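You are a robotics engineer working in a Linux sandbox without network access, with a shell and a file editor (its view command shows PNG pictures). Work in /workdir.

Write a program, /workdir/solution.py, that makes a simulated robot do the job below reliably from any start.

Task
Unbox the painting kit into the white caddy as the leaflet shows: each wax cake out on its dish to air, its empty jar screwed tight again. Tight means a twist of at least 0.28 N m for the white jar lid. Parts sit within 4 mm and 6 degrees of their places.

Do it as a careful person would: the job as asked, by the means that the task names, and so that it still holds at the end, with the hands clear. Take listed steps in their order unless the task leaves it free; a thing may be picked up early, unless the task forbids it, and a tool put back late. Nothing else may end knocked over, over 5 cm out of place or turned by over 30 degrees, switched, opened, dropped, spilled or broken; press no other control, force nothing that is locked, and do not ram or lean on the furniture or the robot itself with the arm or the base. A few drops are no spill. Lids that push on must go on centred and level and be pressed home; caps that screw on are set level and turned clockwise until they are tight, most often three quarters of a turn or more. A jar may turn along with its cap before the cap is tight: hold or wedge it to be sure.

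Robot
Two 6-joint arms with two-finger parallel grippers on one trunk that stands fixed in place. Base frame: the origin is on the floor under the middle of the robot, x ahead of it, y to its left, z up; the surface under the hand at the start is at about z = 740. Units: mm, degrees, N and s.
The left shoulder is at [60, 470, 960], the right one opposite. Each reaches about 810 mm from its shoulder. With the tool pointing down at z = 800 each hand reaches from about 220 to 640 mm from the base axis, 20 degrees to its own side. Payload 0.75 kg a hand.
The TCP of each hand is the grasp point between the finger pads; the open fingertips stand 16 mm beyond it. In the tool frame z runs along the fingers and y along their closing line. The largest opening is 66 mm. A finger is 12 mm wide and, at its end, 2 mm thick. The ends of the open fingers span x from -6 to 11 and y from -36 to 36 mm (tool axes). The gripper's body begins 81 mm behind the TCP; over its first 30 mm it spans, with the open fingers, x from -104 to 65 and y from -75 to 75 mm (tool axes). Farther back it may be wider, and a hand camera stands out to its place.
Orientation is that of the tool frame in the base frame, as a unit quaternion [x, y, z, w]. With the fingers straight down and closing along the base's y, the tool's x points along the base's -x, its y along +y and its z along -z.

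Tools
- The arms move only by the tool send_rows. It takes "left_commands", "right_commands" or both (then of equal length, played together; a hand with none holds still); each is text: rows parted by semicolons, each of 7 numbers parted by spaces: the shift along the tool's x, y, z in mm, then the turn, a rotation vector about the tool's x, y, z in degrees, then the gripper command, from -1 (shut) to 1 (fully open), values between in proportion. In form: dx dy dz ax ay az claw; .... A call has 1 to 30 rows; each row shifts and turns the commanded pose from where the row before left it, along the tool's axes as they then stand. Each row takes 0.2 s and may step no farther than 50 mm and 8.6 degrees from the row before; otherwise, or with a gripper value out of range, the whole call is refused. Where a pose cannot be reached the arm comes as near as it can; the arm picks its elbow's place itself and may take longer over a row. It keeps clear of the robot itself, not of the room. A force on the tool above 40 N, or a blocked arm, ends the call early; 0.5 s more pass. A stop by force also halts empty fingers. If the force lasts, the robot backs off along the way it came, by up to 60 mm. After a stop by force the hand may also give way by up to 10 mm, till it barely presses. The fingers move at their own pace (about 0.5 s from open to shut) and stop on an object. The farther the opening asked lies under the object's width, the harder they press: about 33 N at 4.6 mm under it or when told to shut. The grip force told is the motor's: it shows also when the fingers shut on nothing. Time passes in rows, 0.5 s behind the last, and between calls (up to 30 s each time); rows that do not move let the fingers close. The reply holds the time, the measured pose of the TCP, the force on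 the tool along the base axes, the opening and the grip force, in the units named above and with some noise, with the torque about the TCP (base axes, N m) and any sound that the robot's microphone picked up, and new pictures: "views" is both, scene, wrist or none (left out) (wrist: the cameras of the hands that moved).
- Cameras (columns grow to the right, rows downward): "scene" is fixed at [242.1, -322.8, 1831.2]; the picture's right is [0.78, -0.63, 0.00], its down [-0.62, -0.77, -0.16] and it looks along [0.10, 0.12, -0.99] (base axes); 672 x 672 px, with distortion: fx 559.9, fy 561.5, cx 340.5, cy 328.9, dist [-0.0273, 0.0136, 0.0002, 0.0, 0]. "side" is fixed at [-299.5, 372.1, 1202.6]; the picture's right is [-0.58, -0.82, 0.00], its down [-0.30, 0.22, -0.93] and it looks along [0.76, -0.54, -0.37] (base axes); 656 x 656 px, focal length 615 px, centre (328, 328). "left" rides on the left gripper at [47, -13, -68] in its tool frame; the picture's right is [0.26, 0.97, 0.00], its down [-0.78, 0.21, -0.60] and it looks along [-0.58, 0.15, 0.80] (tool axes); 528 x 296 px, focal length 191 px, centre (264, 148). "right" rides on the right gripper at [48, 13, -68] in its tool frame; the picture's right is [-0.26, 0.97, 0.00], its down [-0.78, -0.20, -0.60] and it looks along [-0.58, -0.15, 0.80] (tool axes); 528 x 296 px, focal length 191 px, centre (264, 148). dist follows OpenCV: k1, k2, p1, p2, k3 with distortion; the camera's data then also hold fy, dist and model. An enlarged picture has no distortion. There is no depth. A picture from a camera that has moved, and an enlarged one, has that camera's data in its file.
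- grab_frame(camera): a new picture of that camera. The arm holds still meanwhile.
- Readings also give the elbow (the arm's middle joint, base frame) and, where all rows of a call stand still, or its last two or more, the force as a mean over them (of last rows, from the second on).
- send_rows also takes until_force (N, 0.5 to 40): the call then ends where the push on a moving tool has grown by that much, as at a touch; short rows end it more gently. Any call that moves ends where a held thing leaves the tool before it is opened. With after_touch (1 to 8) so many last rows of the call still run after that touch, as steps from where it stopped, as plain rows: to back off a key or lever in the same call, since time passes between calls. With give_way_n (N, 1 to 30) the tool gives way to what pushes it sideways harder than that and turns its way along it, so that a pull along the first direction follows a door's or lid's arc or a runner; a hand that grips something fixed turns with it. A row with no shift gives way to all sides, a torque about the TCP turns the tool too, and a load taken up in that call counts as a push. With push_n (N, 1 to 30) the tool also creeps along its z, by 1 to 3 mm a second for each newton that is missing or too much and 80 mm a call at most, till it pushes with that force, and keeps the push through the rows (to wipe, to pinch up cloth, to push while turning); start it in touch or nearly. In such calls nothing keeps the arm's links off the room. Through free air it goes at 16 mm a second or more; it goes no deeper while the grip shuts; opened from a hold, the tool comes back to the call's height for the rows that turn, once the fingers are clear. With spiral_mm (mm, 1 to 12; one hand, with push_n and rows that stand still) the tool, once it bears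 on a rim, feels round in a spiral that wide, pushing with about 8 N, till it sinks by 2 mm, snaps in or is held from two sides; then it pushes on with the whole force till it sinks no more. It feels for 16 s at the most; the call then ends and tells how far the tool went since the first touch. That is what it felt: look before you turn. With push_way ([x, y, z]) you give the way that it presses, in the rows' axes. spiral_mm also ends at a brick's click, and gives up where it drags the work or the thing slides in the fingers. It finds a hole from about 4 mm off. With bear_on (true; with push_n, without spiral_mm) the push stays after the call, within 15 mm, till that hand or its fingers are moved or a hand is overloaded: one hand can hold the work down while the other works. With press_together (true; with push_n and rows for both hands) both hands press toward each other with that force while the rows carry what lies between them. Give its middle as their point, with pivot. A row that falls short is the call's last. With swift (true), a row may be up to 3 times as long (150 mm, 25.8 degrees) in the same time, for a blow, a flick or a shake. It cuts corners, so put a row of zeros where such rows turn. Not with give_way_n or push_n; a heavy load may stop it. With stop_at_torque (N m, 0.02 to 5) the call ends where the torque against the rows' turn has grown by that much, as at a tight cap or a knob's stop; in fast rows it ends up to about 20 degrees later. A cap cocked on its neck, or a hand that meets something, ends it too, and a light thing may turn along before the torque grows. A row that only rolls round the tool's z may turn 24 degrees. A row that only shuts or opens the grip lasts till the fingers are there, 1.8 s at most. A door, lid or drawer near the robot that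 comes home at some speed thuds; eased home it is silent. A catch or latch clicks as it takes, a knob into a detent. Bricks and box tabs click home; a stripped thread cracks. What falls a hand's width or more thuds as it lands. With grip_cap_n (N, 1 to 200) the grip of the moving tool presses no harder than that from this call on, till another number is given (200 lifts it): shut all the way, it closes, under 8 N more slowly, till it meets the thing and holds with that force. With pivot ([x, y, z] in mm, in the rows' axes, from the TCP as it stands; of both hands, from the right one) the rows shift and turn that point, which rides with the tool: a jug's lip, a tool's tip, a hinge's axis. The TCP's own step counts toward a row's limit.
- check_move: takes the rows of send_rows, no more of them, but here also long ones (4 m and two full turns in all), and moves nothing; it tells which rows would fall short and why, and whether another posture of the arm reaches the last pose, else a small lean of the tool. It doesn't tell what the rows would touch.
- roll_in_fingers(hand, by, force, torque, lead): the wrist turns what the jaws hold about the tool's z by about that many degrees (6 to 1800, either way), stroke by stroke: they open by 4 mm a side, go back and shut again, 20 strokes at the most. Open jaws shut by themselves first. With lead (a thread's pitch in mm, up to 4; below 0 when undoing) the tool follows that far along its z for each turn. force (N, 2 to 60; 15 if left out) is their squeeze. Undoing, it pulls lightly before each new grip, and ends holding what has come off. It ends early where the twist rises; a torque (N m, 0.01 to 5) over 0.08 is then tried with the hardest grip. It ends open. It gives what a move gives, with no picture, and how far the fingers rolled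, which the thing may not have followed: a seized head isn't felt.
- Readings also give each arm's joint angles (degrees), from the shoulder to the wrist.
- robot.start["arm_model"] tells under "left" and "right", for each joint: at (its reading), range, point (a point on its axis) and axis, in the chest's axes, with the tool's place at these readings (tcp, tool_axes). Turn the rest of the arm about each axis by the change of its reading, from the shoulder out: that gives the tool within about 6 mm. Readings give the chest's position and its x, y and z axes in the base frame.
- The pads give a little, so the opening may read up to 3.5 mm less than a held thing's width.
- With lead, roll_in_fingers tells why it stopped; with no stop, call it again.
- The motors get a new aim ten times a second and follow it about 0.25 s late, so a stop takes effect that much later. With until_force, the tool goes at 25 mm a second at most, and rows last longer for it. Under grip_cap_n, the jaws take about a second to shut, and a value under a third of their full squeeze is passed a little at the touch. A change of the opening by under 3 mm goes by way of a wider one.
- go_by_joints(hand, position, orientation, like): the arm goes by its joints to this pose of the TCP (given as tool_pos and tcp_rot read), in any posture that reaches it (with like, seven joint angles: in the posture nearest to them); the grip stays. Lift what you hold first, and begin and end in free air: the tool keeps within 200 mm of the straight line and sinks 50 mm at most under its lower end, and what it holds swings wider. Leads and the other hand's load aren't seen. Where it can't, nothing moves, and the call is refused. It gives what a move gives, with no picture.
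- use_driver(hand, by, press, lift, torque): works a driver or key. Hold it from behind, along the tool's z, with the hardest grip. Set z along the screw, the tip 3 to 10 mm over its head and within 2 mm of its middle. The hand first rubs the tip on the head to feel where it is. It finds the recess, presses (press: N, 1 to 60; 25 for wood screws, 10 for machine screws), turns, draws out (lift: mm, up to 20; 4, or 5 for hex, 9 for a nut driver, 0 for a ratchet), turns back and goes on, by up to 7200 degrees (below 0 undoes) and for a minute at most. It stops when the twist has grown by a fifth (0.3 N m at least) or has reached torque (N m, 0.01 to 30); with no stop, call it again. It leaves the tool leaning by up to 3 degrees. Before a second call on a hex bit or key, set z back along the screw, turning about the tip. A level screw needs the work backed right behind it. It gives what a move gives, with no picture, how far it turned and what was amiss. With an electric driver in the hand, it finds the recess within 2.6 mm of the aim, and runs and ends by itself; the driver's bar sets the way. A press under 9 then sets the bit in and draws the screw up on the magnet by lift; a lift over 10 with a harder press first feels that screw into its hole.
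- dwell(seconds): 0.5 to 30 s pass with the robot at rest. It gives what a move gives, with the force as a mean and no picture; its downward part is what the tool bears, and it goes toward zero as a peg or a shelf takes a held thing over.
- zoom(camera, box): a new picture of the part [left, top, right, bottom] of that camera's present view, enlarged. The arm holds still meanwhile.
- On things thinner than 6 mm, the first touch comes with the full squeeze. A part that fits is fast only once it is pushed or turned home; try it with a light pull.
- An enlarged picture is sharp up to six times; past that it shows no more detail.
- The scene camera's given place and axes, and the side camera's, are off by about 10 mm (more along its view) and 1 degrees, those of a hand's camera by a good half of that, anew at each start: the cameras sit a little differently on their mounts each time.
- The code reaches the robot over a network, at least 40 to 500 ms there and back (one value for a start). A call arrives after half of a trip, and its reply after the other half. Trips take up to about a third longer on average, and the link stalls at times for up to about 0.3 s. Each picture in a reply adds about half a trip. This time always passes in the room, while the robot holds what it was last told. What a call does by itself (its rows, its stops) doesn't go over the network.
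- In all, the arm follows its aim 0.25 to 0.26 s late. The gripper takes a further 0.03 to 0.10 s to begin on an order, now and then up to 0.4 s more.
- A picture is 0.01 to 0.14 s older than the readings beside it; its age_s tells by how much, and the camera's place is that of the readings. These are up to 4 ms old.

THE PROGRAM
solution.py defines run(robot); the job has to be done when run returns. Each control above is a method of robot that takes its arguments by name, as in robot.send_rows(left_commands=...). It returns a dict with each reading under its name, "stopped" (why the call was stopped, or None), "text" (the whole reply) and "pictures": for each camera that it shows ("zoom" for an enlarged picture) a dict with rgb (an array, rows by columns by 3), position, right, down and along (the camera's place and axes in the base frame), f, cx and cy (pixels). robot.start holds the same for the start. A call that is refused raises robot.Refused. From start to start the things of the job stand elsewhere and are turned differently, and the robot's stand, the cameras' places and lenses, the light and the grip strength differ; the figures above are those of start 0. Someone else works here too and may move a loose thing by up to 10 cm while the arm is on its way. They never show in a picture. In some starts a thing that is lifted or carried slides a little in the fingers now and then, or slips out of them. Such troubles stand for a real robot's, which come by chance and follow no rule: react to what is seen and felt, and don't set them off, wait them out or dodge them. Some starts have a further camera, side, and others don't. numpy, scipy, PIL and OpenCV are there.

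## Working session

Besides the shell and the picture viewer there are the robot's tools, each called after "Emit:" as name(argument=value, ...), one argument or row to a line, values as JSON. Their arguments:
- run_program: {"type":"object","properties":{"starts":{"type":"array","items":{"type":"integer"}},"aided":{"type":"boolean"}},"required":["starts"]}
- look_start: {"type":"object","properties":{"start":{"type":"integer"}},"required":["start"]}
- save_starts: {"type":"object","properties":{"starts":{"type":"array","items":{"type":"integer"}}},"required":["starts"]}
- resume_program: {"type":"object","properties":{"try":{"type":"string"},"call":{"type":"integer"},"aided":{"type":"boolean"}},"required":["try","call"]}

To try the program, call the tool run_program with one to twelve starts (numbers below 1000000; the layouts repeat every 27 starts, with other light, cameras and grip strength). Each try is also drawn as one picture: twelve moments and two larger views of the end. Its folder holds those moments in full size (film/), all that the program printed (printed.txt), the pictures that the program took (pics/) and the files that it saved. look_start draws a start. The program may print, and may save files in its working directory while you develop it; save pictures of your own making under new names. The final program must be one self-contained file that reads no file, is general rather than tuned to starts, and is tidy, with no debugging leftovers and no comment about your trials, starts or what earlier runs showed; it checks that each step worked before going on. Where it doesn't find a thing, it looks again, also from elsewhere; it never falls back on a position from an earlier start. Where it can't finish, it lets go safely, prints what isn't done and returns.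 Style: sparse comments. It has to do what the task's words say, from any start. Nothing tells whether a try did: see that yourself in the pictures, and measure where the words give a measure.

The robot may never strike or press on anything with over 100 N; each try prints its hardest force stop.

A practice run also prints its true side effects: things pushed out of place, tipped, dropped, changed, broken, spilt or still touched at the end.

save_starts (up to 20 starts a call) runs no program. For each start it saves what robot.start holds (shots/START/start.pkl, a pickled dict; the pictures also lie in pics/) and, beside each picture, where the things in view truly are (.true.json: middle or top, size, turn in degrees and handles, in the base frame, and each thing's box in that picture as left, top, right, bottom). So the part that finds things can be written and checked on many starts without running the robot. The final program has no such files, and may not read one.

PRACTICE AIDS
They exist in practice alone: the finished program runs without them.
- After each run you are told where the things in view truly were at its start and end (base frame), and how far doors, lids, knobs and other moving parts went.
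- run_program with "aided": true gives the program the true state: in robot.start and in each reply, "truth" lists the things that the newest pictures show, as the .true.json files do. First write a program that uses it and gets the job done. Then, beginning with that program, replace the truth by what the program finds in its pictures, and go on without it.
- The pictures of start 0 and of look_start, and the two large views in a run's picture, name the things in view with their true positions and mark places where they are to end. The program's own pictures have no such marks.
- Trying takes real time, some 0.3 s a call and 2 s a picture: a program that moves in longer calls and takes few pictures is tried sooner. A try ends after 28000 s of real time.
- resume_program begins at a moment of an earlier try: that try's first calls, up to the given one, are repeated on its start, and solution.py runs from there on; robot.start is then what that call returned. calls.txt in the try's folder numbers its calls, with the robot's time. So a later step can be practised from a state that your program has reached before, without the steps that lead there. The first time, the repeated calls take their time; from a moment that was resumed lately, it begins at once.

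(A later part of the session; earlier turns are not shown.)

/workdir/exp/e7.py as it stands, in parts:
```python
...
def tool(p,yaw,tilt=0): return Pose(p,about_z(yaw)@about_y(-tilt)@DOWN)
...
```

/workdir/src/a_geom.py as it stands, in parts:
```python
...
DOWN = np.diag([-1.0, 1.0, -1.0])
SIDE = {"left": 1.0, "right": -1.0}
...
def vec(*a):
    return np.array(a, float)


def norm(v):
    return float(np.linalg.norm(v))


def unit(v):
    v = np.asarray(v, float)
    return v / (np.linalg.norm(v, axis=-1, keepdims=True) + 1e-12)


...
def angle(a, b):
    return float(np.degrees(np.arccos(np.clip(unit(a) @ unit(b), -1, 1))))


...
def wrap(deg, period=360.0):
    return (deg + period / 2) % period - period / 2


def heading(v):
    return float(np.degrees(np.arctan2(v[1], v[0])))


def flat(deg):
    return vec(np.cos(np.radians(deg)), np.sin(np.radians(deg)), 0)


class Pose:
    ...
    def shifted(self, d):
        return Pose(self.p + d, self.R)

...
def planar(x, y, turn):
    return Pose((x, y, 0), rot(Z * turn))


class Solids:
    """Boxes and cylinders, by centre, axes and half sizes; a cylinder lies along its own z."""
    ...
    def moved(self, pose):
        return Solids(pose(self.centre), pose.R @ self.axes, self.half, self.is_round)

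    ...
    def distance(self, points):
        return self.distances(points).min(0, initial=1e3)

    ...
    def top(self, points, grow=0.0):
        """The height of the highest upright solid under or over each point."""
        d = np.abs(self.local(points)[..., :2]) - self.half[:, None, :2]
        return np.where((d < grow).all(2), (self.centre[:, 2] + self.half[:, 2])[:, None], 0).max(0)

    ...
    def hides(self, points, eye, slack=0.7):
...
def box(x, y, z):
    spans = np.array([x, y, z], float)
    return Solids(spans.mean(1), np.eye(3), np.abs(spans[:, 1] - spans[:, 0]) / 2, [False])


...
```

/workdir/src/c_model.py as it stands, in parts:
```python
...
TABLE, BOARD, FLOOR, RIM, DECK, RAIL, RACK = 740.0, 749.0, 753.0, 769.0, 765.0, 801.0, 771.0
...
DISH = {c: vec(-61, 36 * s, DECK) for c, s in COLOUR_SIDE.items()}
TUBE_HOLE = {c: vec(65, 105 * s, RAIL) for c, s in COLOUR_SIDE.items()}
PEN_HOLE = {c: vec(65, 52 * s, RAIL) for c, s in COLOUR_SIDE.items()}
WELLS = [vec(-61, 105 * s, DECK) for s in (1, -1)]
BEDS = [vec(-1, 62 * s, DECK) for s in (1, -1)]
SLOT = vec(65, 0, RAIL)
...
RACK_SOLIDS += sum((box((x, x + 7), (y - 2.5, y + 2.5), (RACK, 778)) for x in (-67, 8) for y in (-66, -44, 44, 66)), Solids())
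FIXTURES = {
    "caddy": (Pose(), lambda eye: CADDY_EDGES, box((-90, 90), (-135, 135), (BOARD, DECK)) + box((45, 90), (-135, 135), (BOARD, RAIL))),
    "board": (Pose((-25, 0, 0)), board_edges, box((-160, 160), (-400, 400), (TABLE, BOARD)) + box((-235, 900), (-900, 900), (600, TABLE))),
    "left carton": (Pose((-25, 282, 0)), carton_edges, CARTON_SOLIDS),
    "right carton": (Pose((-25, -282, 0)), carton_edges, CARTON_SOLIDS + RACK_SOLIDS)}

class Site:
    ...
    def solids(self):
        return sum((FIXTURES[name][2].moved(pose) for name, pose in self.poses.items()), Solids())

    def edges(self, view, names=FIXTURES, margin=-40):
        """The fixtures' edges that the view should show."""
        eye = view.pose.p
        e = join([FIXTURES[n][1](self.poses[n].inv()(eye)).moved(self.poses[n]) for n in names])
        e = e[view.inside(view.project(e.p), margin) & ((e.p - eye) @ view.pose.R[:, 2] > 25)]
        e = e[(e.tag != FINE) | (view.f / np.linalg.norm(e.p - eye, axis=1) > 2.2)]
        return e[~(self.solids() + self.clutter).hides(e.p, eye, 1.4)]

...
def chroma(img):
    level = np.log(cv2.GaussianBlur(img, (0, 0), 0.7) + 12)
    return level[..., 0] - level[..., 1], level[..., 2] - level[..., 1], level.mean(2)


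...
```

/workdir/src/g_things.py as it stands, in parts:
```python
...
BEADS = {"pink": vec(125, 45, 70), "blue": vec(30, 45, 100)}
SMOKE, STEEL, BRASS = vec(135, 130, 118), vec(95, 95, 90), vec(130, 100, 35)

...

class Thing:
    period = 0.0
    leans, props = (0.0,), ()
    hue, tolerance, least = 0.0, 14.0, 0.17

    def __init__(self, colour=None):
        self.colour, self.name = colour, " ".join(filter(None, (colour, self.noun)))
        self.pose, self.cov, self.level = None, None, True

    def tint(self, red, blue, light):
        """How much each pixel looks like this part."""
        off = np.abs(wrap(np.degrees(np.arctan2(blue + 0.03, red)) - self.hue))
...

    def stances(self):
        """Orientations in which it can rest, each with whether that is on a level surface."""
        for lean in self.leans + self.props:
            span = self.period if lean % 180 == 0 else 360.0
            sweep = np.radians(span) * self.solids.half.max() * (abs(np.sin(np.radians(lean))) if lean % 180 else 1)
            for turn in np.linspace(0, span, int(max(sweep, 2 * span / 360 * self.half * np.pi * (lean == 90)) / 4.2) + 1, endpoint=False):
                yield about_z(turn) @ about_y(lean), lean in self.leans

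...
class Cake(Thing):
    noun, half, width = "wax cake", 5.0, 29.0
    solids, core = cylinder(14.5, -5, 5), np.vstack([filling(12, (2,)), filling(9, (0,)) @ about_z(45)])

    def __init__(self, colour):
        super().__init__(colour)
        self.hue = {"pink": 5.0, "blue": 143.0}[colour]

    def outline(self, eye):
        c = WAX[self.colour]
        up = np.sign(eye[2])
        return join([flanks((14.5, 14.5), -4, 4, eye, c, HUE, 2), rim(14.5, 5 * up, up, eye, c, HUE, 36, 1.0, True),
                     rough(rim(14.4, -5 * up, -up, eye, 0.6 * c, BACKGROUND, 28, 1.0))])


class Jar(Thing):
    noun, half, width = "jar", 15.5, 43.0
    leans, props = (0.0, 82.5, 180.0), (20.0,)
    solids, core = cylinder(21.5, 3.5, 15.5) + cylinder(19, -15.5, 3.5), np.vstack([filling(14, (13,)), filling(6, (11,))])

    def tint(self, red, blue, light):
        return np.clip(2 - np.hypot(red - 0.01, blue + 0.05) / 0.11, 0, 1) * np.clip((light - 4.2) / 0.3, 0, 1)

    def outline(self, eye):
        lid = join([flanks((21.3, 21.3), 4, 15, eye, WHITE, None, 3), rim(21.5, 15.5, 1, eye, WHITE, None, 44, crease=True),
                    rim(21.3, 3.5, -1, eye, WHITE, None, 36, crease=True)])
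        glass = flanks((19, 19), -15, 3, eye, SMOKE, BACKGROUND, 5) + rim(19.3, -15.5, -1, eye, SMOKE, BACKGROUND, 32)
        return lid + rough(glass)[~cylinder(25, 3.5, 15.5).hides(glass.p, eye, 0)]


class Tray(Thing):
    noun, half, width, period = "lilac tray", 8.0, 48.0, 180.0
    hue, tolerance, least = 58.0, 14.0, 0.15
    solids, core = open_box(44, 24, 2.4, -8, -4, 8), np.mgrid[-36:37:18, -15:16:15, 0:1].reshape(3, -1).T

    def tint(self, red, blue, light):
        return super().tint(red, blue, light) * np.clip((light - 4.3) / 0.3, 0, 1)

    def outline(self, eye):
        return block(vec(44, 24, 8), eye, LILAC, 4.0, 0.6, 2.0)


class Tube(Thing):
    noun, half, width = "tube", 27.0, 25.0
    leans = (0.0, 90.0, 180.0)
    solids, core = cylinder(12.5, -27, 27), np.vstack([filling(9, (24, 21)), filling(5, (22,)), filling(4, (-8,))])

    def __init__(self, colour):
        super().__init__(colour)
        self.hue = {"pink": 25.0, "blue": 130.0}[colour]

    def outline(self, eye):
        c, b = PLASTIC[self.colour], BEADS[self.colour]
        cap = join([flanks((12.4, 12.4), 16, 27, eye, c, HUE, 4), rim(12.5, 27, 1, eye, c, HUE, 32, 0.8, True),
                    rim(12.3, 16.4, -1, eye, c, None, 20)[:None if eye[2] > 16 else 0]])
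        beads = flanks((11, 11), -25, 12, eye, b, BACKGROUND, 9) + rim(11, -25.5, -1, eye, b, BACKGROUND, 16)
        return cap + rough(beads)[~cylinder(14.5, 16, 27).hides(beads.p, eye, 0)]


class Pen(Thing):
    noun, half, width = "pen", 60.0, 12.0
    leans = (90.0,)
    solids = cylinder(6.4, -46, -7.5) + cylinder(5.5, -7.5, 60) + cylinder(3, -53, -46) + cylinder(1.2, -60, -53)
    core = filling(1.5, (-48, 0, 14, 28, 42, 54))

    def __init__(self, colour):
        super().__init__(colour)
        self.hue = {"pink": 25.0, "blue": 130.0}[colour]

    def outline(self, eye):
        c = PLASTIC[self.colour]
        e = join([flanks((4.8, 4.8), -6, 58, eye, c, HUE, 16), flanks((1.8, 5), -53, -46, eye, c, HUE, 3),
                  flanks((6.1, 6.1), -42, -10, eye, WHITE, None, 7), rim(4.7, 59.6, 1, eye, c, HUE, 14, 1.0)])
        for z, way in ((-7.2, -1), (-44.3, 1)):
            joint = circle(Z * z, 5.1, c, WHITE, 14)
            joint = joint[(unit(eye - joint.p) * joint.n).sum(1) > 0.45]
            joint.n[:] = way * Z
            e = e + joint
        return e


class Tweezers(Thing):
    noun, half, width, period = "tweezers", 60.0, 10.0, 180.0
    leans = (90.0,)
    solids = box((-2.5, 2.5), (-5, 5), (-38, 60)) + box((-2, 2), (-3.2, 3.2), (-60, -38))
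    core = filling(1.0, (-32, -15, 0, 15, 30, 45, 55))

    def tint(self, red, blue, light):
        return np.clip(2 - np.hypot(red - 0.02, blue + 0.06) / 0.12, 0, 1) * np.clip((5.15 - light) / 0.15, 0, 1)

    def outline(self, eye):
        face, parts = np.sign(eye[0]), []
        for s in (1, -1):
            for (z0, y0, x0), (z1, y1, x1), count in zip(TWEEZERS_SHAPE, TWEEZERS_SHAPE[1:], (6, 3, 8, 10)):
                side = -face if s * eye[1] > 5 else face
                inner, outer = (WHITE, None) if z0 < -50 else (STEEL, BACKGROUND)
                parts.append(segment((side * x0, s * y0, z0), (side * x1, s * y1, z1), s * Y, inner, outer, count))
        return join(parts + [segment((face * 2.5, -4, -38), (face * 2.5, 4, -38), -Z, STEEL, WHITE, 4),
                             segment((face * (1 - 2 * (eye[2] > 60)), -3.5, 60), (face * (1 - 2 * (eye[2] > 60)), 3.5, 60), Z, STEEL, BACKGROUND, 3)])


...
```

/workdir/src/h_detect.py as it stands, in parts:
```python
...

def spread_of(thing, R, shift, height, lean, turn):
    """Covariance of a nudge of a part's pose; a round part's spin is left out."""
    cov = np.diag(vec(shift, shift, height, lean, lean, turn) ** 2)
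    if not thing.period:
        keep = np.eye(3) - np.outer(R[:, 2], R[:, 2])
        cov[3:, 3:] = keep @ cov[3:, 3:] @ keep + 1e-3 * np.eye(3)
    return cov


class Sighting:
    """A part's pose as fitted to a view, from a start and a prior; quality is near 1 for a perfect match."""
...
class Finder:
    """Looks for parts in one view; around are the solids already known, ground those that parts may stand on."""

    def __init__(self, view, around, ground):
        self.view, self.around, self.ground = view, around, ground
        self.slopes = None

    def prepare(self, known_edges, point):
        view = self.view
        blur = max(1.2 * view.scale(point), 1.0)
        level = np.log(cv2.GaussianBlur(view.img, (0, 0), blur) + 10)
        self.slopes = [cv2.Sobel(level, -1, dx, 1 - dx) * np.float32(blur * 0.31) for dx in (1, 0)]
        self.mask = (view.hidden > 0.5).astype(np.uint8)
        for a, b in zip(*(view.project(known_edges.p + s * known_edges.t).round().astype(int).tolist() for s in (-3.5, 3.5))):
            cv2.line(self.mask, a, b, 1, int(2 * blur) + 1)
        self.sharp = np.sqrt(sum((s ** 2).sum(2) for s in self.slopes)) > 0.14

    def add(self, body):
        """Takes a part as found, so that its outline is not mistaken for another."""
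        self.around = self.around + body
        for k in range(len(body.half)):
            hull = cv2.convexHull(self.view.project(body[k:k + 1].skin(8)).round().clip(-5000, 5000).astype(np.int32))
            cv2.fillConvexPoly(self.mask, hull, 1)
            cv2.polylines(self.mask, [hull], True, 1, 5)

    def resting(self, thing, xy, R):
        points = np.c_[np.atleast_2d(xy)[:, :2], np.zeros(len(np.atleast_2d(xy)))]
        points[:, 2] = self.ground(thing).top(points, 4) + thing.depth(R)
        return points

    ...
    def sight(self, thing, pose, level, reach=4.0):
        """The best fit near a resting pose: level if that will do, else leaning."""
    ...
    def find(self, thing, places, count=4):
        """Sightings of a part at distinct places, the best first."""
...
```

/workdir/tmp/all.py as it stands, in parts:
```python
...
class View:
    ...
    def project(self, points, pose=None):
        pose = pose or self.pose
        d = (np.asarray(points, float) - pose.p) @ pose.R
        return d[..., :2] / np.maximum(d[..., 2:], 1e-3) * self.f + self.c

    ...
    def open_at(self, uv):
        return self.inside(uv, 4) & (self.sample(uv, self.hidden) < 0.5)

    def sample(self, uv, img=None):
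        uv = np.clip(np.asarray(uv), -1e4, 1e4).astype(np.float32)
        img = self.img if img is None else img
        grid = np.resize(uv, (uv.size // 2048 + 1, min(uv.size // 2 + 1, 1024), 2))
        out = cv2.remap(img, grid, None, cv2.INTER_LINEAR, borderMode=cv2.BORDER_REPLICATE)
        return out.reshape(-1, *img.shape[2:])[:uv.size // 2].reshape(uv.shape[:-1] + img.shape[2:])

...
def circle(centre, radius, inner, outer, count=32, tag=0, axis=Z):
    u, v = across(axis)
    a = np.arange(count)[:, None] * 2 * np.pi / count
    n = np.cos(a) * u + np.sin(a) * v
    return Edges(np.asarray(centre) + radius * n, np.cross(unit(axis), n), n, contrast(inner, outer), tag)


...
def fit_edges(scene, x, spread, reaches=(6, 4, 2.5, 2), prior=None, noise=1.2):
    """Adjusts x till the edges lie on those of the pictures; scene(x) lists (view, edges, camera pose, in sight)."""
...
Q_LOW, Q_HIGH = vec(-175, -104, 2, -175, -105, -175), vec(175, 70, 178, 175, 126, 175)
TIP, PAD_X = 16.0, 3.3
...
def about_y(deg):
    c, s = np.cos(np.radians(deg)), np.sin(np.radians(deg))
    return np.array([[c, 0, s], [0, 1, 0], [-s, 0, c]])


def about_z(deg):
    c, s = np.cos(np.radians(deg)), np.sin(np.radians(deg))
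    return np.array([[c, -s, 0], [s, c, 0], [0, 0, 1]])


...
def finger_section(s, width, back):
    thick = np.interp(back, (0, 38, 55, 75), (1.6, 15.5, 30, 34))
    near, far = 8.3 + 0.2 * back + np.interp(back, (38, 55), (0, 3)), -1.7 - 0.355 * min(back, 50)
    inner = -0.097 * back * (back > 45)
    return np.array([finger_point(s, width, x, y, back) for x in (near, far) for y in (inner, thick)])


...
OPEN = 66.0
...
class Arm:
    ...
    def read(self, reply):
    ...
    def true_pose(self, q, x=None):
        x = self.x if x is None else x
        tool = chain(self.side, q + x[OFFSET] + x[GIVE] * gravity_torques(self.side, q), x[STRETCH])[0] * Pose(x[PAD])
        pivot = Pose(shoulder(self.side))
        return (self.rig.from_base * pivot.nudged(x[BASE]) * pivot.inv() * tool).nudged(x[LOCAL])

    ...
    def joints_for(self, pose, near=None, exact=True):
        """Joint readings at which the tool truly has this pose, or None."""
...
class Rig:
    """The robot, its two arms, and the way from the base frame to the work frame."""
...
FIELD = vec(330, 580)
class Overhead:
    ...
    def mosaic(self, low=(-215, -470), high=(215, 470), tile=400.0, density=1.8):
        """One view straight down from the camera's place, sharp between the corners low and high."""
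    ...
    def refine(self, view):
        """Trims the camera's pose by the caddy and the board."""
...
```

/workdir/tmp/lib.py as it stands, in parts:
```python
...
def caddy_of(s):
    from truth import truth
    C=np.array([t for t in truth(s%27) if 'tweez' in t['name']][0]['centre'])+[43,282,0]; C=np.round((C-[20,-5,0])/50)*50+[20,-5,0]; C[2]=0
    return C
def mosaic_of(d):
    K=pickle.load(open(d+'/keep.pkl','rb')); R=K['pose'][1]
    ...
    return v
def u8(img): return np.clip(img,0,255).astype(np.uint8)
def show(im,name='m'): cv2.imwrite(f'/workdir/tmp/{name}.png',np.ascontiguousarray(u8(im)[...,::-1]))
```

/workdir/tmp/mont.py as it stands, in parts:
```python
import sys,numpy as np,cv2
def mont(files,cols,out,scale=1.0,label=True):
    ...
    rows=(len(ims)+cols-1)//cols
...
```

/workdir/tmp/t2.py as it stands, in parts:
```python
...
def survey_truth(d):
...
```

View /workdir/tmp/m.png

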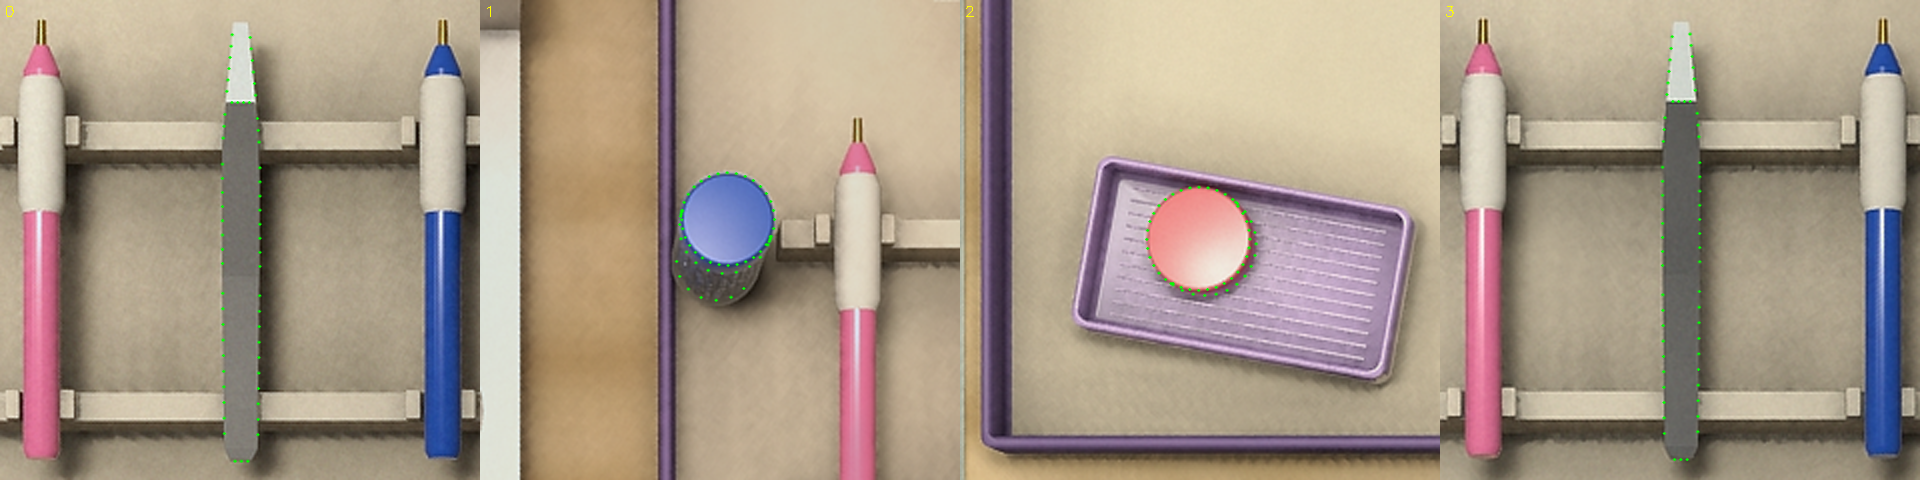

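```bash
cd /workdir && python3 - <<'E'
p='/workdir/src/g_things.py'; s=open(p).read()
s=s.replace('SMOKE, STEEL, BRASS = vec(135, 130, 118), vec(95, 95, 90), vec(130, 100, 35)','SMOKE, STEEL = vec(135, 130, 118), vec(130, 129, 122)\nPLASTIC_HUE = {"pink": 25.0, "blue": 123.0}\nTWEEZERS_SHAPE = ((-60, 2.1, 1.2), (-38, 4.1, 2.5), (-25, 5, 2.5), (10, 5, 2.2), (57, 4.5, 1.0))')
s=s[:s.rindex('\n\nTWEEZERS_SHAPE')]
s=s.replace('{"pink": 25.0, "blue": 130.0}[colour]','PLASTIC_HUE[colour]').replace('"blue": 143.0','"blue": 141.0').replace('0.0, 14.0, 0.17','0.0, 15.0, 0.17')
s=s.replace('np.hypot(red - 0.02, blue + 0.06) / 0.12','np.hypot(red - 0.01, blue + 0.05) / 0.08')
s=s.replace('''class Thing:
    period = 0.0
''','''class Grip:
    """The tool's pose on a part: leaning by tilt, its fingertips so far beyond a point that lies between them."""

    def __init__(self, point, tilt, beyond, width, cost=0.0, turn=0.0):
        R = about_z(turn) @ about_y(tilt) @ DOWN
        self.pose, self.width, self.cost = Pose(point - R @ (PAD_X, 0, TIP - beyond), R), width, cost


def down_to(drop, tilt):
    """How far leaning fingertips reach when their lower corner is to be so far under a point."""
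    return (drop - 5 * abs(np.sin(np.radians(tilt)))) / np.cos(np.radians(tilt))


class Thing:
    period, squeeze = 0.0, 20
''')
s=s.replace('''        self.pose, self.cov, self.level = None, None, True
''','''        self.pose, self.cov, self.level, self.placed, self.failures = None, None, True, False, 0
''')
s=s.replace('''    def stances(self)''','''    def goals(self, site):
        return [site.poses["caddy"] * Pose(mouth + Z * (self.half - self.sink), about_z(self.yaw)) for mouth in self.mouths]

    def stances(self)''')
s=s.replace('period, squeeze = 0.0, 20','period, yaw, squeeze = 0.0, 0.0, 20')
s=s.replace('''    noun, half, width = "wax cake", 5.0, 29.0
''','''    noun, half, sink, play, squeeze = "wax cake", 5.0, 4.0, 1.2, 5
    grips = [Grip(Z * 2.5, t, down_to(4.8, t), 29, (t / 22) ** 2) for t in (0, 12, -12, 24, -24, 34)]
''').replace('''        self.hue = {"pink": 5.0, "blue": 141.0}[colour]''','''        self.hue, self.mouths = {"pink": 5.0, "blue": 141.0}[colour], [DISH[colour]]''')
s=s.replace('''    noun, half, width = "jar", 15.5, 43.0
''','''    noun, half, sink, play, mouths = "jar", 15.5, 8.0, 0.4, WELLS
    grips = [Grip(Z * 9.5, t, 7, 43, (t / 30) ** 2) for t in (0, 12, -12, 24, -24, 36, -36, 48, -48, 58, -58)]
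''')
s=s.replace('''    noun, half, width, period = "lilac tray", 8.0, 48.0, 180.0
''','''    noun, half, sink, play, mouths, period, yaw = "lilac tray", 8.0, 5.0, 0.5, BEDS, 180.0, 90.0
    grips = [Grip(vec(x, 0, 4), t, down_to(5.5, t), 48, (t / 30) ** 2 + (x / 14) ** 2) for t in (0, 15, -15, 30, -30) for x in (0, 20, -20)]
    grips += [Grip(vec(0, y, 4), t, down_to(5.5, t), 2.4, 8 + (t / 30) ** 2) for t in (0, 25, -25) for y in (22.8, -22.8)]
''')
s=s.replace('''    noun, half, width = "tube", 27.0, 25.0
''','''    noun, half, sink, play = "tube", 27.0, 25.0, 0.45
    grips = [Grip(Z * 20, t, 7, 25, (t / 35) ** 2) for t in (0, 12, -12, 24, -24, 36, -36, 48, -48, 60, -60)]
''').replace('''    noun, half, width = "pen", 60.0, 12.0
''','''    noun, half, sink, play = "pen", 60.0, 35.0, 0.5
    grips = [Grip(Z * 12, t, 7, 10, (t < 0) * 4) for t in (45, 52, 60, 68, -52, -60, -68)]
''').replace('''    noun, half, width, period = "tweezers", 60.0, 10.0, 180.0
''','''    noun, half, sink, play, mouths, period = "tweezers", 60.0, 35.0, 0.5, [SLOT], 180.0
    grips = [Grip(Z * 8, t, 7, 10, (t < 0) * 4) for t in (45, 52, 60, 68, -52, -60, -68)]
''')
s=s.replace('self.hue = PLASTIC_HUE[colour]','self.hue, self.mouths = PLASTIC_HUE[colour], [TUBE_HOLE[colour]]',1).replace('self.hue = PLASTIC_HUE[colour]','self.hue, self.mouths = PLASTIC_HUE[colour], [PEN_HOLE[colour]]',1)
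open(p,'w').write(s)
p='/workdir/src/h_detect.py'; s=open(p).read()
a=s.index('    def add('); b=s.index('    def resting')
s=s[:a]+'''    def add(self, thing):
        """Takes a part as found, so that its outline is not mistaken for another."""
        body = thing.body()
        self.around = self.around + body
        if isinstance(thing, Tray):
            self.floors, body = self.floors + body[:int(thing.level)], body[1:]
        for k in range(len(body.half)):
            hull = cv2.convexHull(self.view.project(body[k:k + 1].skin(8)).round().clip(-5000, 5000).astype(np.int32))
            cv2.fillConvexPoly(self.mask, hull, 1)
            cv2.polylines(self.mask, [hull], True, 1, 5)

'''+s[b:]
a=s.index('    """Looks for parts'); b=s.index('        blur = max')
s=s[:a]+'''    """Looks for parts in one view, round a point of interest."""

    def __init__(self, view, site, point):
        self.view, self.around, self.floors = view, site.solids(), site.solids()
        self.rack, known_edges = RACK_TOP.moved(site.poses["right carton"]), site.edges(view)
'''+s[b:]
s=s.replace('self.ground(thing).top(points, 4)','(self.floors + self.rack[:int(thing.half > 50)]).top(points, 4)')
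open(p,'w').write(s)
p='/workdir/src/c_model.py'; s=open(p).read()
s=s.replace('FIXTURES = {','RACK_TOP = box((-67, 15), (-77, 77), (FLOOR, RACK))\nFIXTURES = {')
open(p,'w').write(s)
E
cat > src/i_plan.py <<'E'


# ---------------------------------------------------------------- choosing an arm, a grip and a way

NEVER = 1e6
STAND = box((-300, 165), (-600, 600), (0, 835))
CAMERA_SIGHT = vec(-0.58, 0, 0.81)


@functools.lru_cache(maxsize=None)
def hand_shape(side, width):
    """Points on the hand, and the room that each is to be given."""
    points = []
    for s in (1, -1):
        for back in (0, 2.5, 5, 8, 11, 15, 19, 24, 29, 35, 42, 50, 58, 66):
            near_in, near_out, far_in, far_out = finger_section(s, width, back)
            points += [np.linspace(near_in, far_in, 4), np.linspace(near_out, far_out, 5)]
    body = box((-33, 25), (-75, 75), (-110, -81)) + box((42, 68), (-13 * side - 12, -13 * side + 12), (-96, -68))
    body += box((-35, 35), (-40, 40), (-200, -110)) + box((-23, 23), (-21, 21), (-16, 16)).moved(Pose((-83.5, 0, -130), about_y(-25)))
    points = np.vstack(points + [body.skin(14)])
    return points, np.clip(0.1 * (4 - points[:, 2]), 0, 7)


def aligned(thing, pose, grip, tool):
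    """The tool's pose for this grip on a part at this pose, spun to lie nearest to the given tool."""
    spin = heading(pose.R.T @ tool.R[:, 1]) - heading(grip.R[:, 1])
    if thing.period:
        spin = thing.period * round(spin / thing.period)
    return pose * Pose(R=about_z(spin)) * grip


def way_in(tool):
    """Upward, in the plane of the fingers."""
    return unit(Z - tool.R[:, 1] * tool.R[2, 1])


class Stop:
    """A tool pose at which a part is taken or left, with the opening of the fingers there."""

    def __init__(self, tool, opening, cost):
        self.tool, self.opening, self.cost = tool, opening, cost


class Transfer:
    def __init__(self, thing, arm, grip, pick, goal, drop, final):
        self.thing, self.arm, self.grip, self.pick, self.goal, self.drop, self.final = thing, arm, grip, pick, goal, drop, final
        self.cost = grip.cost + pick.cost + drop.cost


class Planner:
    def __init__(self, rig, things):
        self.rig, self.things, self.foreign = rig, things, None

    def obstacles(self, *without):
        bodies = [t.body() for t in self.things if t.pose is not None and t not in without]
        return sum(bodies, self.rig.site.solids() + STAND.moved(self.rig.from_base))

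    def intrusion(self, points):
        """How deep points reach into the room over unknown things that stand round the board."""
        cells = (points[:, :2] + FIELD) / FOREIGN_CELL
        depth = ndimage.map_coordinates(self.foreign, cells.T, order=1, mode="nearest") + 12
        return float(np.minimum(depth, TABLE + 150 - points[:, 2]).max(initial=0))

    def posture_cost(self, arm, tool):
        q = arm.joints_for(tool, exact=False)
        if q is None or (q < Q_LOW + 7).any() or (q > Q_HIGH - 7).any() or q[2] < 38 or q[4] < 14 or abs(q[3]) > 120:
            return NEVER
        strain = vec(70 - q[2], 32 - q[4], abs(q[5]) - 145, abs(q[3]) - 20, angle(tool.R @ CAMERA_SIGHT, -Z) - 25) / (16, 9, 12, 50, 22)
        return float((np.maximum(strain, 0) ** 2).sum())

    def room_cost(self, arm, thing, pose, tool, width, obstacles):
        """The best opening of the fingers at this pose, and the cost of how narrow things are there."""
        obstacles, best = obstacles.near(tool((0, 0, -70)), 190), (NEVER, OPEN)
        for spare, extra in ((12, 0), (8, 0.6), (5, 2.5)):
            points, room = hand_shape(arm.side, min(width + spare, OPEN))
            points = tool(points)
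            rising = [points + way_in(tool) * h for h in (0, 12, 28)]
            gap = min((obstacles.distance(p) - room).min() for p in rising)
            if gap > 0.3 and min((thing.body(pose).distance(p) - 0.3 * room).min() for p in rising) > 0.5:
                cost = extra + 0.5 * max(4.5 - gap, 0) ** 2 + 0.5 * self.intrusion(points)
                best = min(best, (cost, min(width + spare, OPEN)))
            if gap > 2.5 or gap < -4:
                break
        hidden = obstacles.hides([pose.p + Z * thing.depth(pose.R)], tool((47, 0, -68)) + 30 * Z)[0]
        return best[0] + 6 * hidden, best[1]

    def stop(self, arm, thing, pose, grip, obstacles, limit=NEVER):
        """The best way for an arm to have this grip on a part at this pose, or None."""
        if not thing.period:
            pose = Pose(pose.p, about_z(heading(pose.R[:, 2])) @ about_y(angle(pose.R[:, 2], Z)))
        tools = [pose * Pose(R=about_z(spin)) * grip.pose for spin in np.arange(0, 360, thing.period or 10)]
        tools = [t for t in tools if t.R[2, 2] < -0.3 and abs(t.R[2, 1]) < 0.42]
        costs = [self.posture_cost(arm, t) + 12 * t.R[2, 1] ** 2 for t in tools]
        best = None
        for k in np.argsort(costs):
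            if costs[k] >= limit:
                break
            if self.posture_cost(arm, tools[k].shifted(way_in(tools[k]) * hover_height(thing, pose, tools[k]))) < NEVER:
                cost, opening = self.room_cost(arm, thing, pose, tools[k], grip.width, obstacles)
                if costs[k] + cost < limit:
                    limit, best = costs[k] + cost, Stop(tools[k], opening, costs[k] + cost)
        return best

    def picks(self, thing, pose, obstacles):
        found = [(arm, grip, self.stop(arm, thing, pose, grip, obstacles, 60)) for arm in self.rig.arms.values() for grip in thing.grips]
        return [f for f in found if f[2]]

    def best(self, thing, picks, goals, obstacles, final, drops):
        """The cheapest transfer by one of these picks to one of these poses; drops keeps what has been worked out."""
        best = None
        for arm, grip, pick in sorted(picks, key=lambda p: p[1].cost + p[2].cost):
            for goal in goals:
                if best is None or grip.cost + pick.cost < best.cost:
                    if (arm, grip, goal) not in drops:
                        drops[arm, grip, goal] = self.stop(arm, thing, goal, grip, obstacles, 60)
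                    drop = drops[arm, grip, goal]
                    if drop and (best is None or grip.cost + pick.cost + drop.cost < best.cost):
                        best = Transfer(thing, arm, grip, pick, goal, drop, final)
        return best

    def free_spots(self, thing, obstacles, middle):
        """Poses at which a part can be set down with room round it, on the board's front strip or in the cartons."""
        site, R = self.rig.site, about_z(thing.yaw) @ about_y(thing.leans[0])
        spots = [site.poses["caddy"]((-137, y, BOARD)) for y in range(-120, 121, 30)]
        if not middle:
            spots += [site.poses[side + " carton"]((x, y, FLOOR)) for side in SIDE for x in (-85, -20, 45, 90) for y in (-50, 0, 50)]
        poses = [Pose(p + Z * thing.depth(R), R) for p in spots]
        skin = thing.solids.skin(8)
        tall = obstacles[obstacles.centre[:, 2] + obstacles.half.min(1) > FLOOR + 1]
        return [p for p in poses if tall.distance(p(skin)).min() > 14]

    def lift_way(self, thing, obstacles):
        """The direction in which a part comes up most freely, and how deep it would still cut into something."""
        skin, near = thing.pose(thing.solids.skin(5)), obstacles.near(thing.pose.p, thing.half + 70)
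        start = min(near.distance(skin).min(), 0)
        ways = [Z] + [unit(Z + slope * flat(a)) for slope in (0.4, 0.9) for a in range(0, 360, 45)]
        cuts = [max(start - min(near.distance(skin + h * way).min() for h in (3, 6, 10, 16, 24)), 0) for way in ways]
        k = int(np.argmin([max(c, 0.4) + 2 * (1 - w[2]) for c, w in zip(cuts, ways)]))
        return ways[k], cuts[k]

    def free_goals(self, thing):
        others = [t for t in self.things if t is not thing and t.pose is not None]
        skin = thing.solids.skin(6)
        return [g for g in thing.goals(self.rig.site)
                if all(t.body().distance(g(skin) + h * Z).min() > 0 for t in others for h in (0, 12, 30))]

    def toward_goal(self, thing, obstacles):
        """The next transfer that takes a part to its place: straight there, or to where another grip can take over."""
        goals, drops = self.free_goals(thing), {}
        if not goals or self.lift_way(thing, obstacles)[1] > 1.5:
            return None
        picks = self.picks(thing, thing.pose, obstacles)
        best = self.best(thing, picks, goals, obstacles, True, drops)
        cost = best.cost if best else NEVER
        if picks and cost > 11:
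            for spot in self.free_spots(thing, obstacles, True) or self.free_spots(thing, obstacles, False):
                first = self.best(thing, picks, [spot], obstacles, False, drops)
                if first and first.cost + 6 < cost:
                    second = self.best(thing, self.picks(thing, spot, obstacles), goals, obstacles, True, drops)
                    if second and first.cost + second.cost + 6 < cost:
                        best, cost = first, first.cost + second.cost + 6
        if best:
            best.total = cost
        return best

    def aside(self, thing, clear_of):
        """A transfer that takes a part out of the way of a point."""
        obstacles = self.obstacles(thing)
        if self.lift_way(thing, obstacles)[1] > 2.5:
            return None
        spots = [s for s in self.free_spots(thing, obstacles, False) if norm(s.p - clear_of) > 90 and abs(s.p[1]) > 80]
        return self.best(thing, self.picks(thing, thing.pose, obstacles), spots, obstacles, False, {})

    def next_transfer(self, thing):
        best = self.toward_goal(thing, self.obstacles(thing))
        if best and best.total < 30:
            return best
        points = [thing.pose.p] + [g.p for g in thing.goals(self.rig.site)]
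        loose = [(t.body().distance(points).min(), k) for k, t in enumerate(self.things) if t is not thing and t.pose and not t.placed]
        for gap, k in sorted(loose):
            if gap < thing.solids.half[:, :2].max() + 22:
                move = self.aside(self.things[k], thing.pose.p)
                if move and (best is None or move.cost + 12 < best.total):
                    return move
        return best

    def route(self, arm, goal):
        """Joint angles from where the arm is to the goal, raised in between as far as it takes to keep clear."""
        points = hand_shape(arm.side, round(max(arm.width, arm.opening)))[0][::5]
        if arm.load:
            points = np.vstack([points, arm.hold(arm.load.solids.skin(12))])
        obstacles, best = self.obstacles(arm.load), (NEVER, None)
        for lift in (0, 4, 8, 14, 22, 32):
            count = int(np.abs((goal - arm.q) / (4.5, 4.5, 5, 7, 7, 7)).max() * 1.15 + lift / 2) + 3
            share, edge = np.linspace(0, 1, count + 1), min(lift / 2.5 / count, 0.4) + 1e-9
            path = arm.q + np.outer(smooth((share - 0.6 * edge) / (1 - 1.2 * edge)), goal - arm.q)
            path[:, 1] -= lift * smooth(np.minimum(share, 1 - share) / edge)
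            tools = [arm.true_pose(q) for q in path]
            clouds = np.array([t(points) for t in tools])
            gaps = vec(*[min(obstacles.near(t.p, 260).distance(c).min(), 30 - self.intrusion(c)) for t, c in zip(tools, clouds)])
            wanted = np.minimum(*[gaps[k] + 0.3 * np.linalg.norm(clouds - clouds[k], axis=2).max(1) for k in (0, -1)]).clip(None, 28)
            lack = (wanted - gaps).max() if path[:, 1].min() > Q_LOW[1] + 2 else NEVER
            if lack < best[0] - 1:
                best = lack, path[1:]
            if lack < 4:
                break
        return list(best[1])


def smooth(share):
    t = np.clip(share, 0, 1)
    return 0.3 * t + 0.7 * (3 - 2 * t) * t * t


def hover_height(thing, pose, tool):
    """How far over a grip the fingertips are well clear of the part."""
    return float(max(pose.p[2] + thing.depth(-pose.R) - tool((PAD_X, 0, TIP))[2], 6) + 24)
E
sed -i '1i import functools\n' src/a_geom.py
cat > src/j_survey.py <<'E'


# ---------------------------------------------------------------- keeping track of where everything is

FOREIGN_CELL = 4.0
ZONE = np.mgrid[-225:226:2.5, -480:481:2.5, BOARD:BOARD + 1].reshape(3, -1).T


def misplacement(thing, pose, goal):
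    """How far a part is from a goal: sideways, in height, and in angle."""
    turn = abs(wrap(heading(goal.R.T @ pose.R[:, 0]), thing.period)) if thing.period else 0.0
    at = Z * (thing.sink - thing.half)
    return vec(norm((pose(at) - goal(at))[:2]), abs(pose.p[2] - goal.p[2]), max(angle(pose.R[:, 2], Z), turn))


class Inventory:
    def __init__(self, rig):
        self.rig, self.overhead = rig, Overhead(rig)
        self.things = [Cake("pink"), Cake("blue"), Jar(), Jar(), Tray(), Tray(), Tube("pink"), Tube("blue"),
                       Pen("pink"), Pen("blue"), Tweezers()]
        self.planner = Planner(rig, self.things)

    def note(self, thing, sighting):
        thing.pose, thing.cov, thing.level = sighting.pose, sighting.cov, sighting.level

    def finder(self, view, point, *without):
        finder = Finder(view, self.rig.site, point)
        for thing in self.things:
            if thing.pose is not None and thing not in without and norm(thing.pose.p - point) < norm(view.pose.p - point) + 100:
                finder.add(thing)
        return finder

    def recheck(self, thing, view, doubt=1.5):
        """Fits a part where it is believed to be."""
        slack = (doubt, 0.5, 0.5, 1.5 * doubt) if thing.level else (1.5 * doubt, 2.5, 5, 4)
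        cov = spread_of(thing, thing.pose.R, *slack)
        return Sighting(thing, view, self.planner.obstacles(thing), thing.pose, cov, 2 * doubt, thing.level)

    def seek(self, thing, view, reach):
        """The best fit of a part within reach of where it is believed to be."""
        best = self.recheck(thing, view)
        if best.quality < 0.75:
            finder = self.finder(view, thing.pose.p, thing)
            others = [finder.sight(thing, thing.pose, thing.level, 6)]
            if others[0].quality < 0.65:
                others += finder.find(thing, ZONE[np.linalg.norm((ZONE - thing.pose.p)[:, :2], axis=1) < reach])
            best = max([best] + others, key=lambda s: s.quality + 0.05 * (s is best))
        return best

    def track_fixtures(self, view):
        site = self.rig.site
        for name in ("caddy", "left carton", "right carton"):
            pose = site.poses[name]
            e = site.edges(view, [name]).moved(pose.inv())

            def fit_from(start, reaches):
                return fit_edges(lambda x: [(view, e.moved(pose * planar(*x)), None, True)], start, vec(30, 30, 8), reaches)

            fit = fit_from(np.zeros(3), (12, 8, 4, 2, 2))
            if fit.share < 0.6:
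                starts = np.mgrid[-96:97:16, -96:97:16, 0:1].reshape(3, -1).T
                fit = fit_from(max((fit_from(s, (16, 6)) for s in starts), key=lambda f: f.count).x, (16, 12, 8, 4, 2, 2))
            if fit.share > 0.5 and norm(fit.x * (1, 1, 3)) > 0.8:
                site.poses[name] = pose * planar(*fit.x)

    def survey(self):
        """Finds every part in the view from above; both arms are to be parked."""
        view = self.overhead.mosaic()
        if self.planner.foreign is None:
            self.overhead.refine(view)
        self.track_fixtures(view)
        for thing in self.things:
            if thing.pose is not None:
                sighting = self.recheck(thing, view)
                if sighting.quality < 0.5 and sighting.shown > 0.3 or norm(sighting.pose.p - thing.pose.p) > 3:
                    thing.pose, thing.placed = None, False
        finder = self.finder(view, DECK * Z)
        for kind in (Tray, Pen, Tube, Cake, Tweezers, Jar):
            found = {}
            for thing in self.things:
                if isinstance(thing, kind) and thing.pose is None:
                    if thing.name not in found:
                        found[thing.name] = finder.find(thing, ZONE, 10 if kind in (Tray, Jar, Tweezers) else 6)
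                    if found[thing.name] and found[thing.name][0].quality > 0.55:
                        self.note(thing, found[thing.name].pop(0))
                        finder.add(thing)
        self.planner.foreign = self.foreign_map(view, finder.around)
        self.rig.site.clutter = sum((t.body() for t in self.things if t.pose is not None), Solids())

    def foreign_map(self, view, known):
        """For each spot round the board, how deep it lies within things that are neither the table nor the kit."""
        grid = np.mgrid[-FIELD[0]:FIELD[0]:FOREIGN_CELL, -FIELD[1]:FIELD[1]:FOREIGN_CELL, TABLE:TABLE + 1].transpose(1, 2, 3, 0)[:, :, 0]
        uv = view.project(grid)
        red, blue, light = chroma(view.sample(uv, cv2.blur(view.img, (7, 7))))
        outside = FIXTURES["board"][2][:1].moved(self.rig.site.poses["board"]).distance(grid.reshape(-1, 3)).reshape(red.shape)
        ring = (outside > 8) & (outside < 35) & view.open_at(uv)
        odd = np.hypot(red - np.median(red[ring]), blue - np.median(blue[ring])) > 0.085
        odd |= (light < np.median(light[ring]) - 0.9) | (light > np.median(light[ring]) + 0.3)
        odd &= (outside > 8) & (grid[..., 0] > -225) & view.open_at(uv)
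        odd[odd] = ~known.hides(grid[odd] + 6 * Z, view.pose.p, -4)
        odd = ndimage.binary_fill_holes(ndimage.binary_opening(odd, iterations=2))
        return FOREIGN_CELL * (ndimage.distance_transform_edt(odd) - ndimage.distance_transform_edt(~odd))
E
cat > tmp/t7.py <<'E'
__name__='x'; exec(open('/workdir/tmp/t2.py').read()); import time
class Fake:
    def __init__(s,d): s.start=pickle.load(open('shots/0/start.pkl','rb'))
def offline(d):
    rig=Rig(Fake(d)); s=int(d.split('start')[1]); rig.from_base=Pose(-caddy_of(s)); inv=Inventory(rig); v=mosaic_of(d)
    inv.overhead.mosaic=lambda: v; inv.overhead.refine=lambda v:None
    return rig,inv,v
def err(th,T):
    c=[t for t in T if t.name==th.name]
    if th.pose is None: return 'MISSING'
    if not c: return 'none'
    pose=th.pose; t=min(c,key=lambda t:norm(t.pose.p-pose.p)); tilt=angle(pose.R[:,2],Z)
    return f"d{np.round(pose.p-t.pose.p,1)} tilt {tilt:.0f}/{t.t['tilt']}" if norm(pose.p-t.pose.p)>2 or abs(tilt-t.t['tilt'])>3 else ''
if sys.argv[1]=='survey':
  for d in sys.argv[2:]:
    rig,inv,v=offline(d); T=survey_truth(d); t0=time.time(); inv.survey()
    print(d[-7:],f'{time.time()-t0:.0f}s',*[f'{t.name}: {err(t,T)};' for t in inv.things if err(t,T)],[(n,p.p) for n,p in rig.site.poses.items() if p is not FIXTURES[n][0]])
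    pickle.dump(([(t.pose and (t.pose.p,t.pose.R),t.level) for t in inv.things],inv.planner.foreign),open(d+'/inv.pkl','wb'))
    im=u8(cv2.resize(v.img,None,fx=.25,fy=.25,interpolation=cv2.INTER_AREA)); g=np.argwhere((inv.planner.foreign>0)&(inv.planner.foreign<6))*4-FIELD
    for u in (v.project(np.c_[g,np.full(len(g),740)])/4).astype(int): cv2.circle(im,tuple(u.tolist()),1,(255,0,0),-1)
    show(im,'f'+d[-2:])
E
(python3 tmp/t7.py survey runs/011* runs/012_start{29,30,31,32,34} > tmp/o1.txt &  python3 tmp/t7.py survey runs/012_start{35,36,37,39,42,43,45} > tmp/o2.txt; wait); cat tmp/o1.txt tmp/o2.txt; python3 tmp/mont.py 4 0.85 tmp/f[2-4][0-9].png
```

```text
start27 33s []
start28 35s jar: d[-1.1 -0.2  2.3] tilt 6/0; jar: d[-2.4  5.2 -1.8] tilt 6/16; lilac tray: d[-0.1 -0.1  6.4] tilt 14/0; lilac tray: d[-0.9 -0.2  6.2] tilt 16/0; []
start29 34s blue wax cake: MISSING; lilac tray: d[-0.9 -2.   7.8] tilt 13/0; []
start30 33s tweezers: d[241.3 711.6 -28.4] tilt 88/90; []
start31 30s lilac tray: d[-1.7 -2.7  2.2] tilt 20/17; []
start32 35s [('right carton', array([ -27.7 , -282.01,    0.  ]))]
start34 33s []
start35 30s jar: d[-0.5  1.2  2.8] tilt 6/0; []
start36 31s []
start37 34s jar: d[ -83.8 -424.3    4.1] tilt 0/20; []
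start39 32s pink tube: d[2.2 0.  1. ] tilt 5/0; []
start42 36s []
start43 34s []
start45 32s []
```

View /workdir/tmp/m.png

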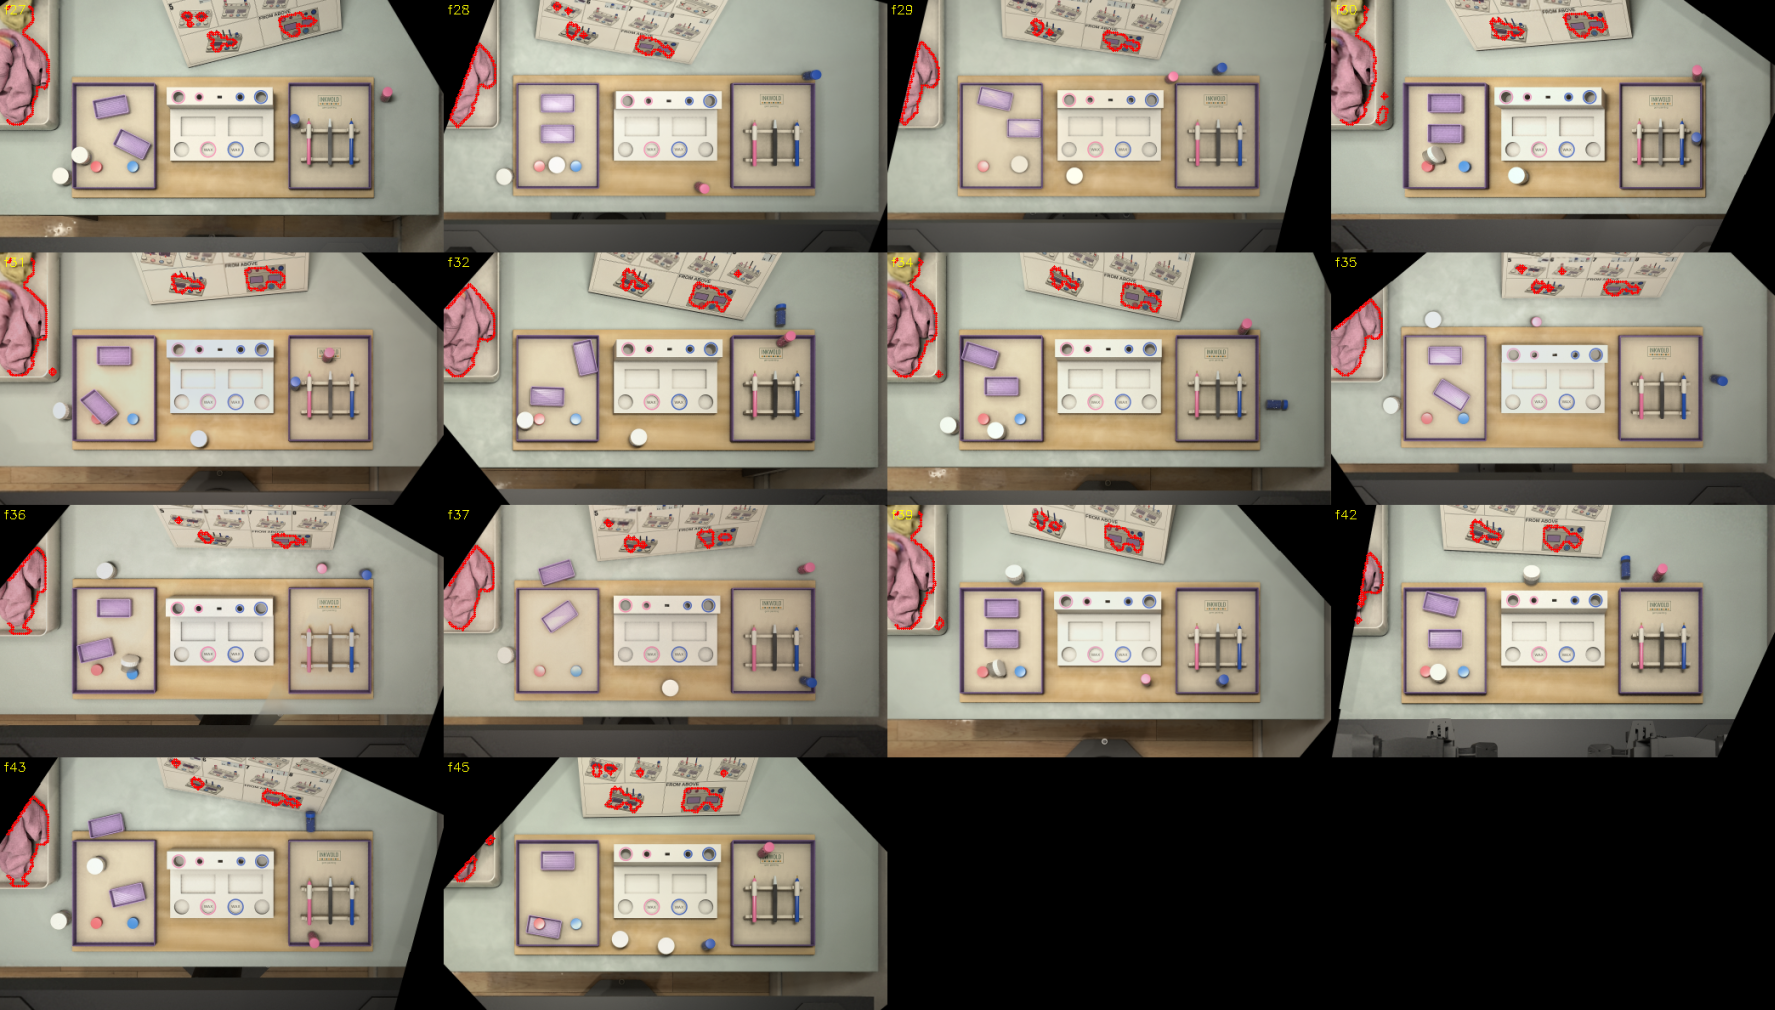

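```bash
cd /workdir && python3 - <<'E'
p='/workdir/src/j_survey.py'; s=open(p).read()
a=s.index('        uv = view.project(grid)\n        red')
s=s[:a]+'''        uv = view.project(grid)
        light = np.log(cv2.GaussianBlur(view.img.mean(2), (0, 0), 1.2) + 10)
        sharp = cv2.blur((np.hypot(*np.gradient(light)) > 0.022).astype(np.float32), (9, 9))
        odd = (view.sample(uv, sharp) > 0.2) & (grid[..., 0] > -200) & (view.sample(uv, cv2.blur(view.hidden, (25, 25))) == 0)
        odd[odd] = ~known[known.half[:, 2] < 65].hides(grid[odd] + 3 * Z, view.pose.p, -9)
        labels = ndimage.label(ndimage.binary_dilation(odd, iterations=2))[0]
        odd &= np.bincount(labels.ravel())[labels] > 150
        return FOREIGN_CELL * (ndimage.distance_transform_edt(ndimage.distance_transform_edt(~odd) < 16) - 16)
'''
s=s.replace('''                        found[thing.name] = finder.find(thing, ZONE, 10 if kind in (Tray, Jar, Tweezers) else 6)
''','''                        found[thing.name] = finder.search(thing)
''').replace("ZONE = np.mgrid[-225:226:2.5, -480:481:2.5, BOARD:BOARD + 1].reshape(3, -1).T\n","")
open(p,'w').write(s)
p='/workdir/src/h_detect.py'; s=open(p).read()
s=s.replace('def spread_of','ZONE = np.mgrid[-225:226:2.5, -480:481:2.5, BOARD:BOARD + 1].reshape(3, -1).T\n\n\ndef spread_of')
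s+='''
    def search(self, thing):
        """As find, over the whole table; long parts are first looked for on their rack."""
        found = self.find(thing, ZONE[self.rack.top(ZONE) > 0], 6) if thing.half > 50 else []
        return found if found and found[0].quality > 0.6 else self.find(thing, ZONE, 10)
'''
open(p,'w').write(s)
p='/workdir/src/g_things.py'; s=open(p).read()
s=s.replace('vec(130, 129, 122)','vec(150, 149, 144)')
open(p,'w').write(s)
E
python3 tmp/t4.py tray,tweez 0.8 | grep -E "tray|tweez"; python3 - <<'E'
import pickle
K=pickle.load(open('/workdir/runs/012_start32/keep.pkl','rb'))
print([(t['name'],t['centre'],t['yaw']) for T in K['truth'] for t in T if 'carton' in t['name']])
E
```

```text
lilac tray share [0.81 0.87 0.9  0.94] tint [0.66 0.9  0.98 1.  ]
tweezers share [0.59 0.86 0.93 0.96] tint [1. 1. 1. 1.]
[('upturned carton top', [445.0, -337.0, 763.0], -90.0), ('purple kit carton', [445.0, 227.0, 759.0], -90.0), ('purple kit carton', [445.0, 227.0, 759.0], -90.0)]
```

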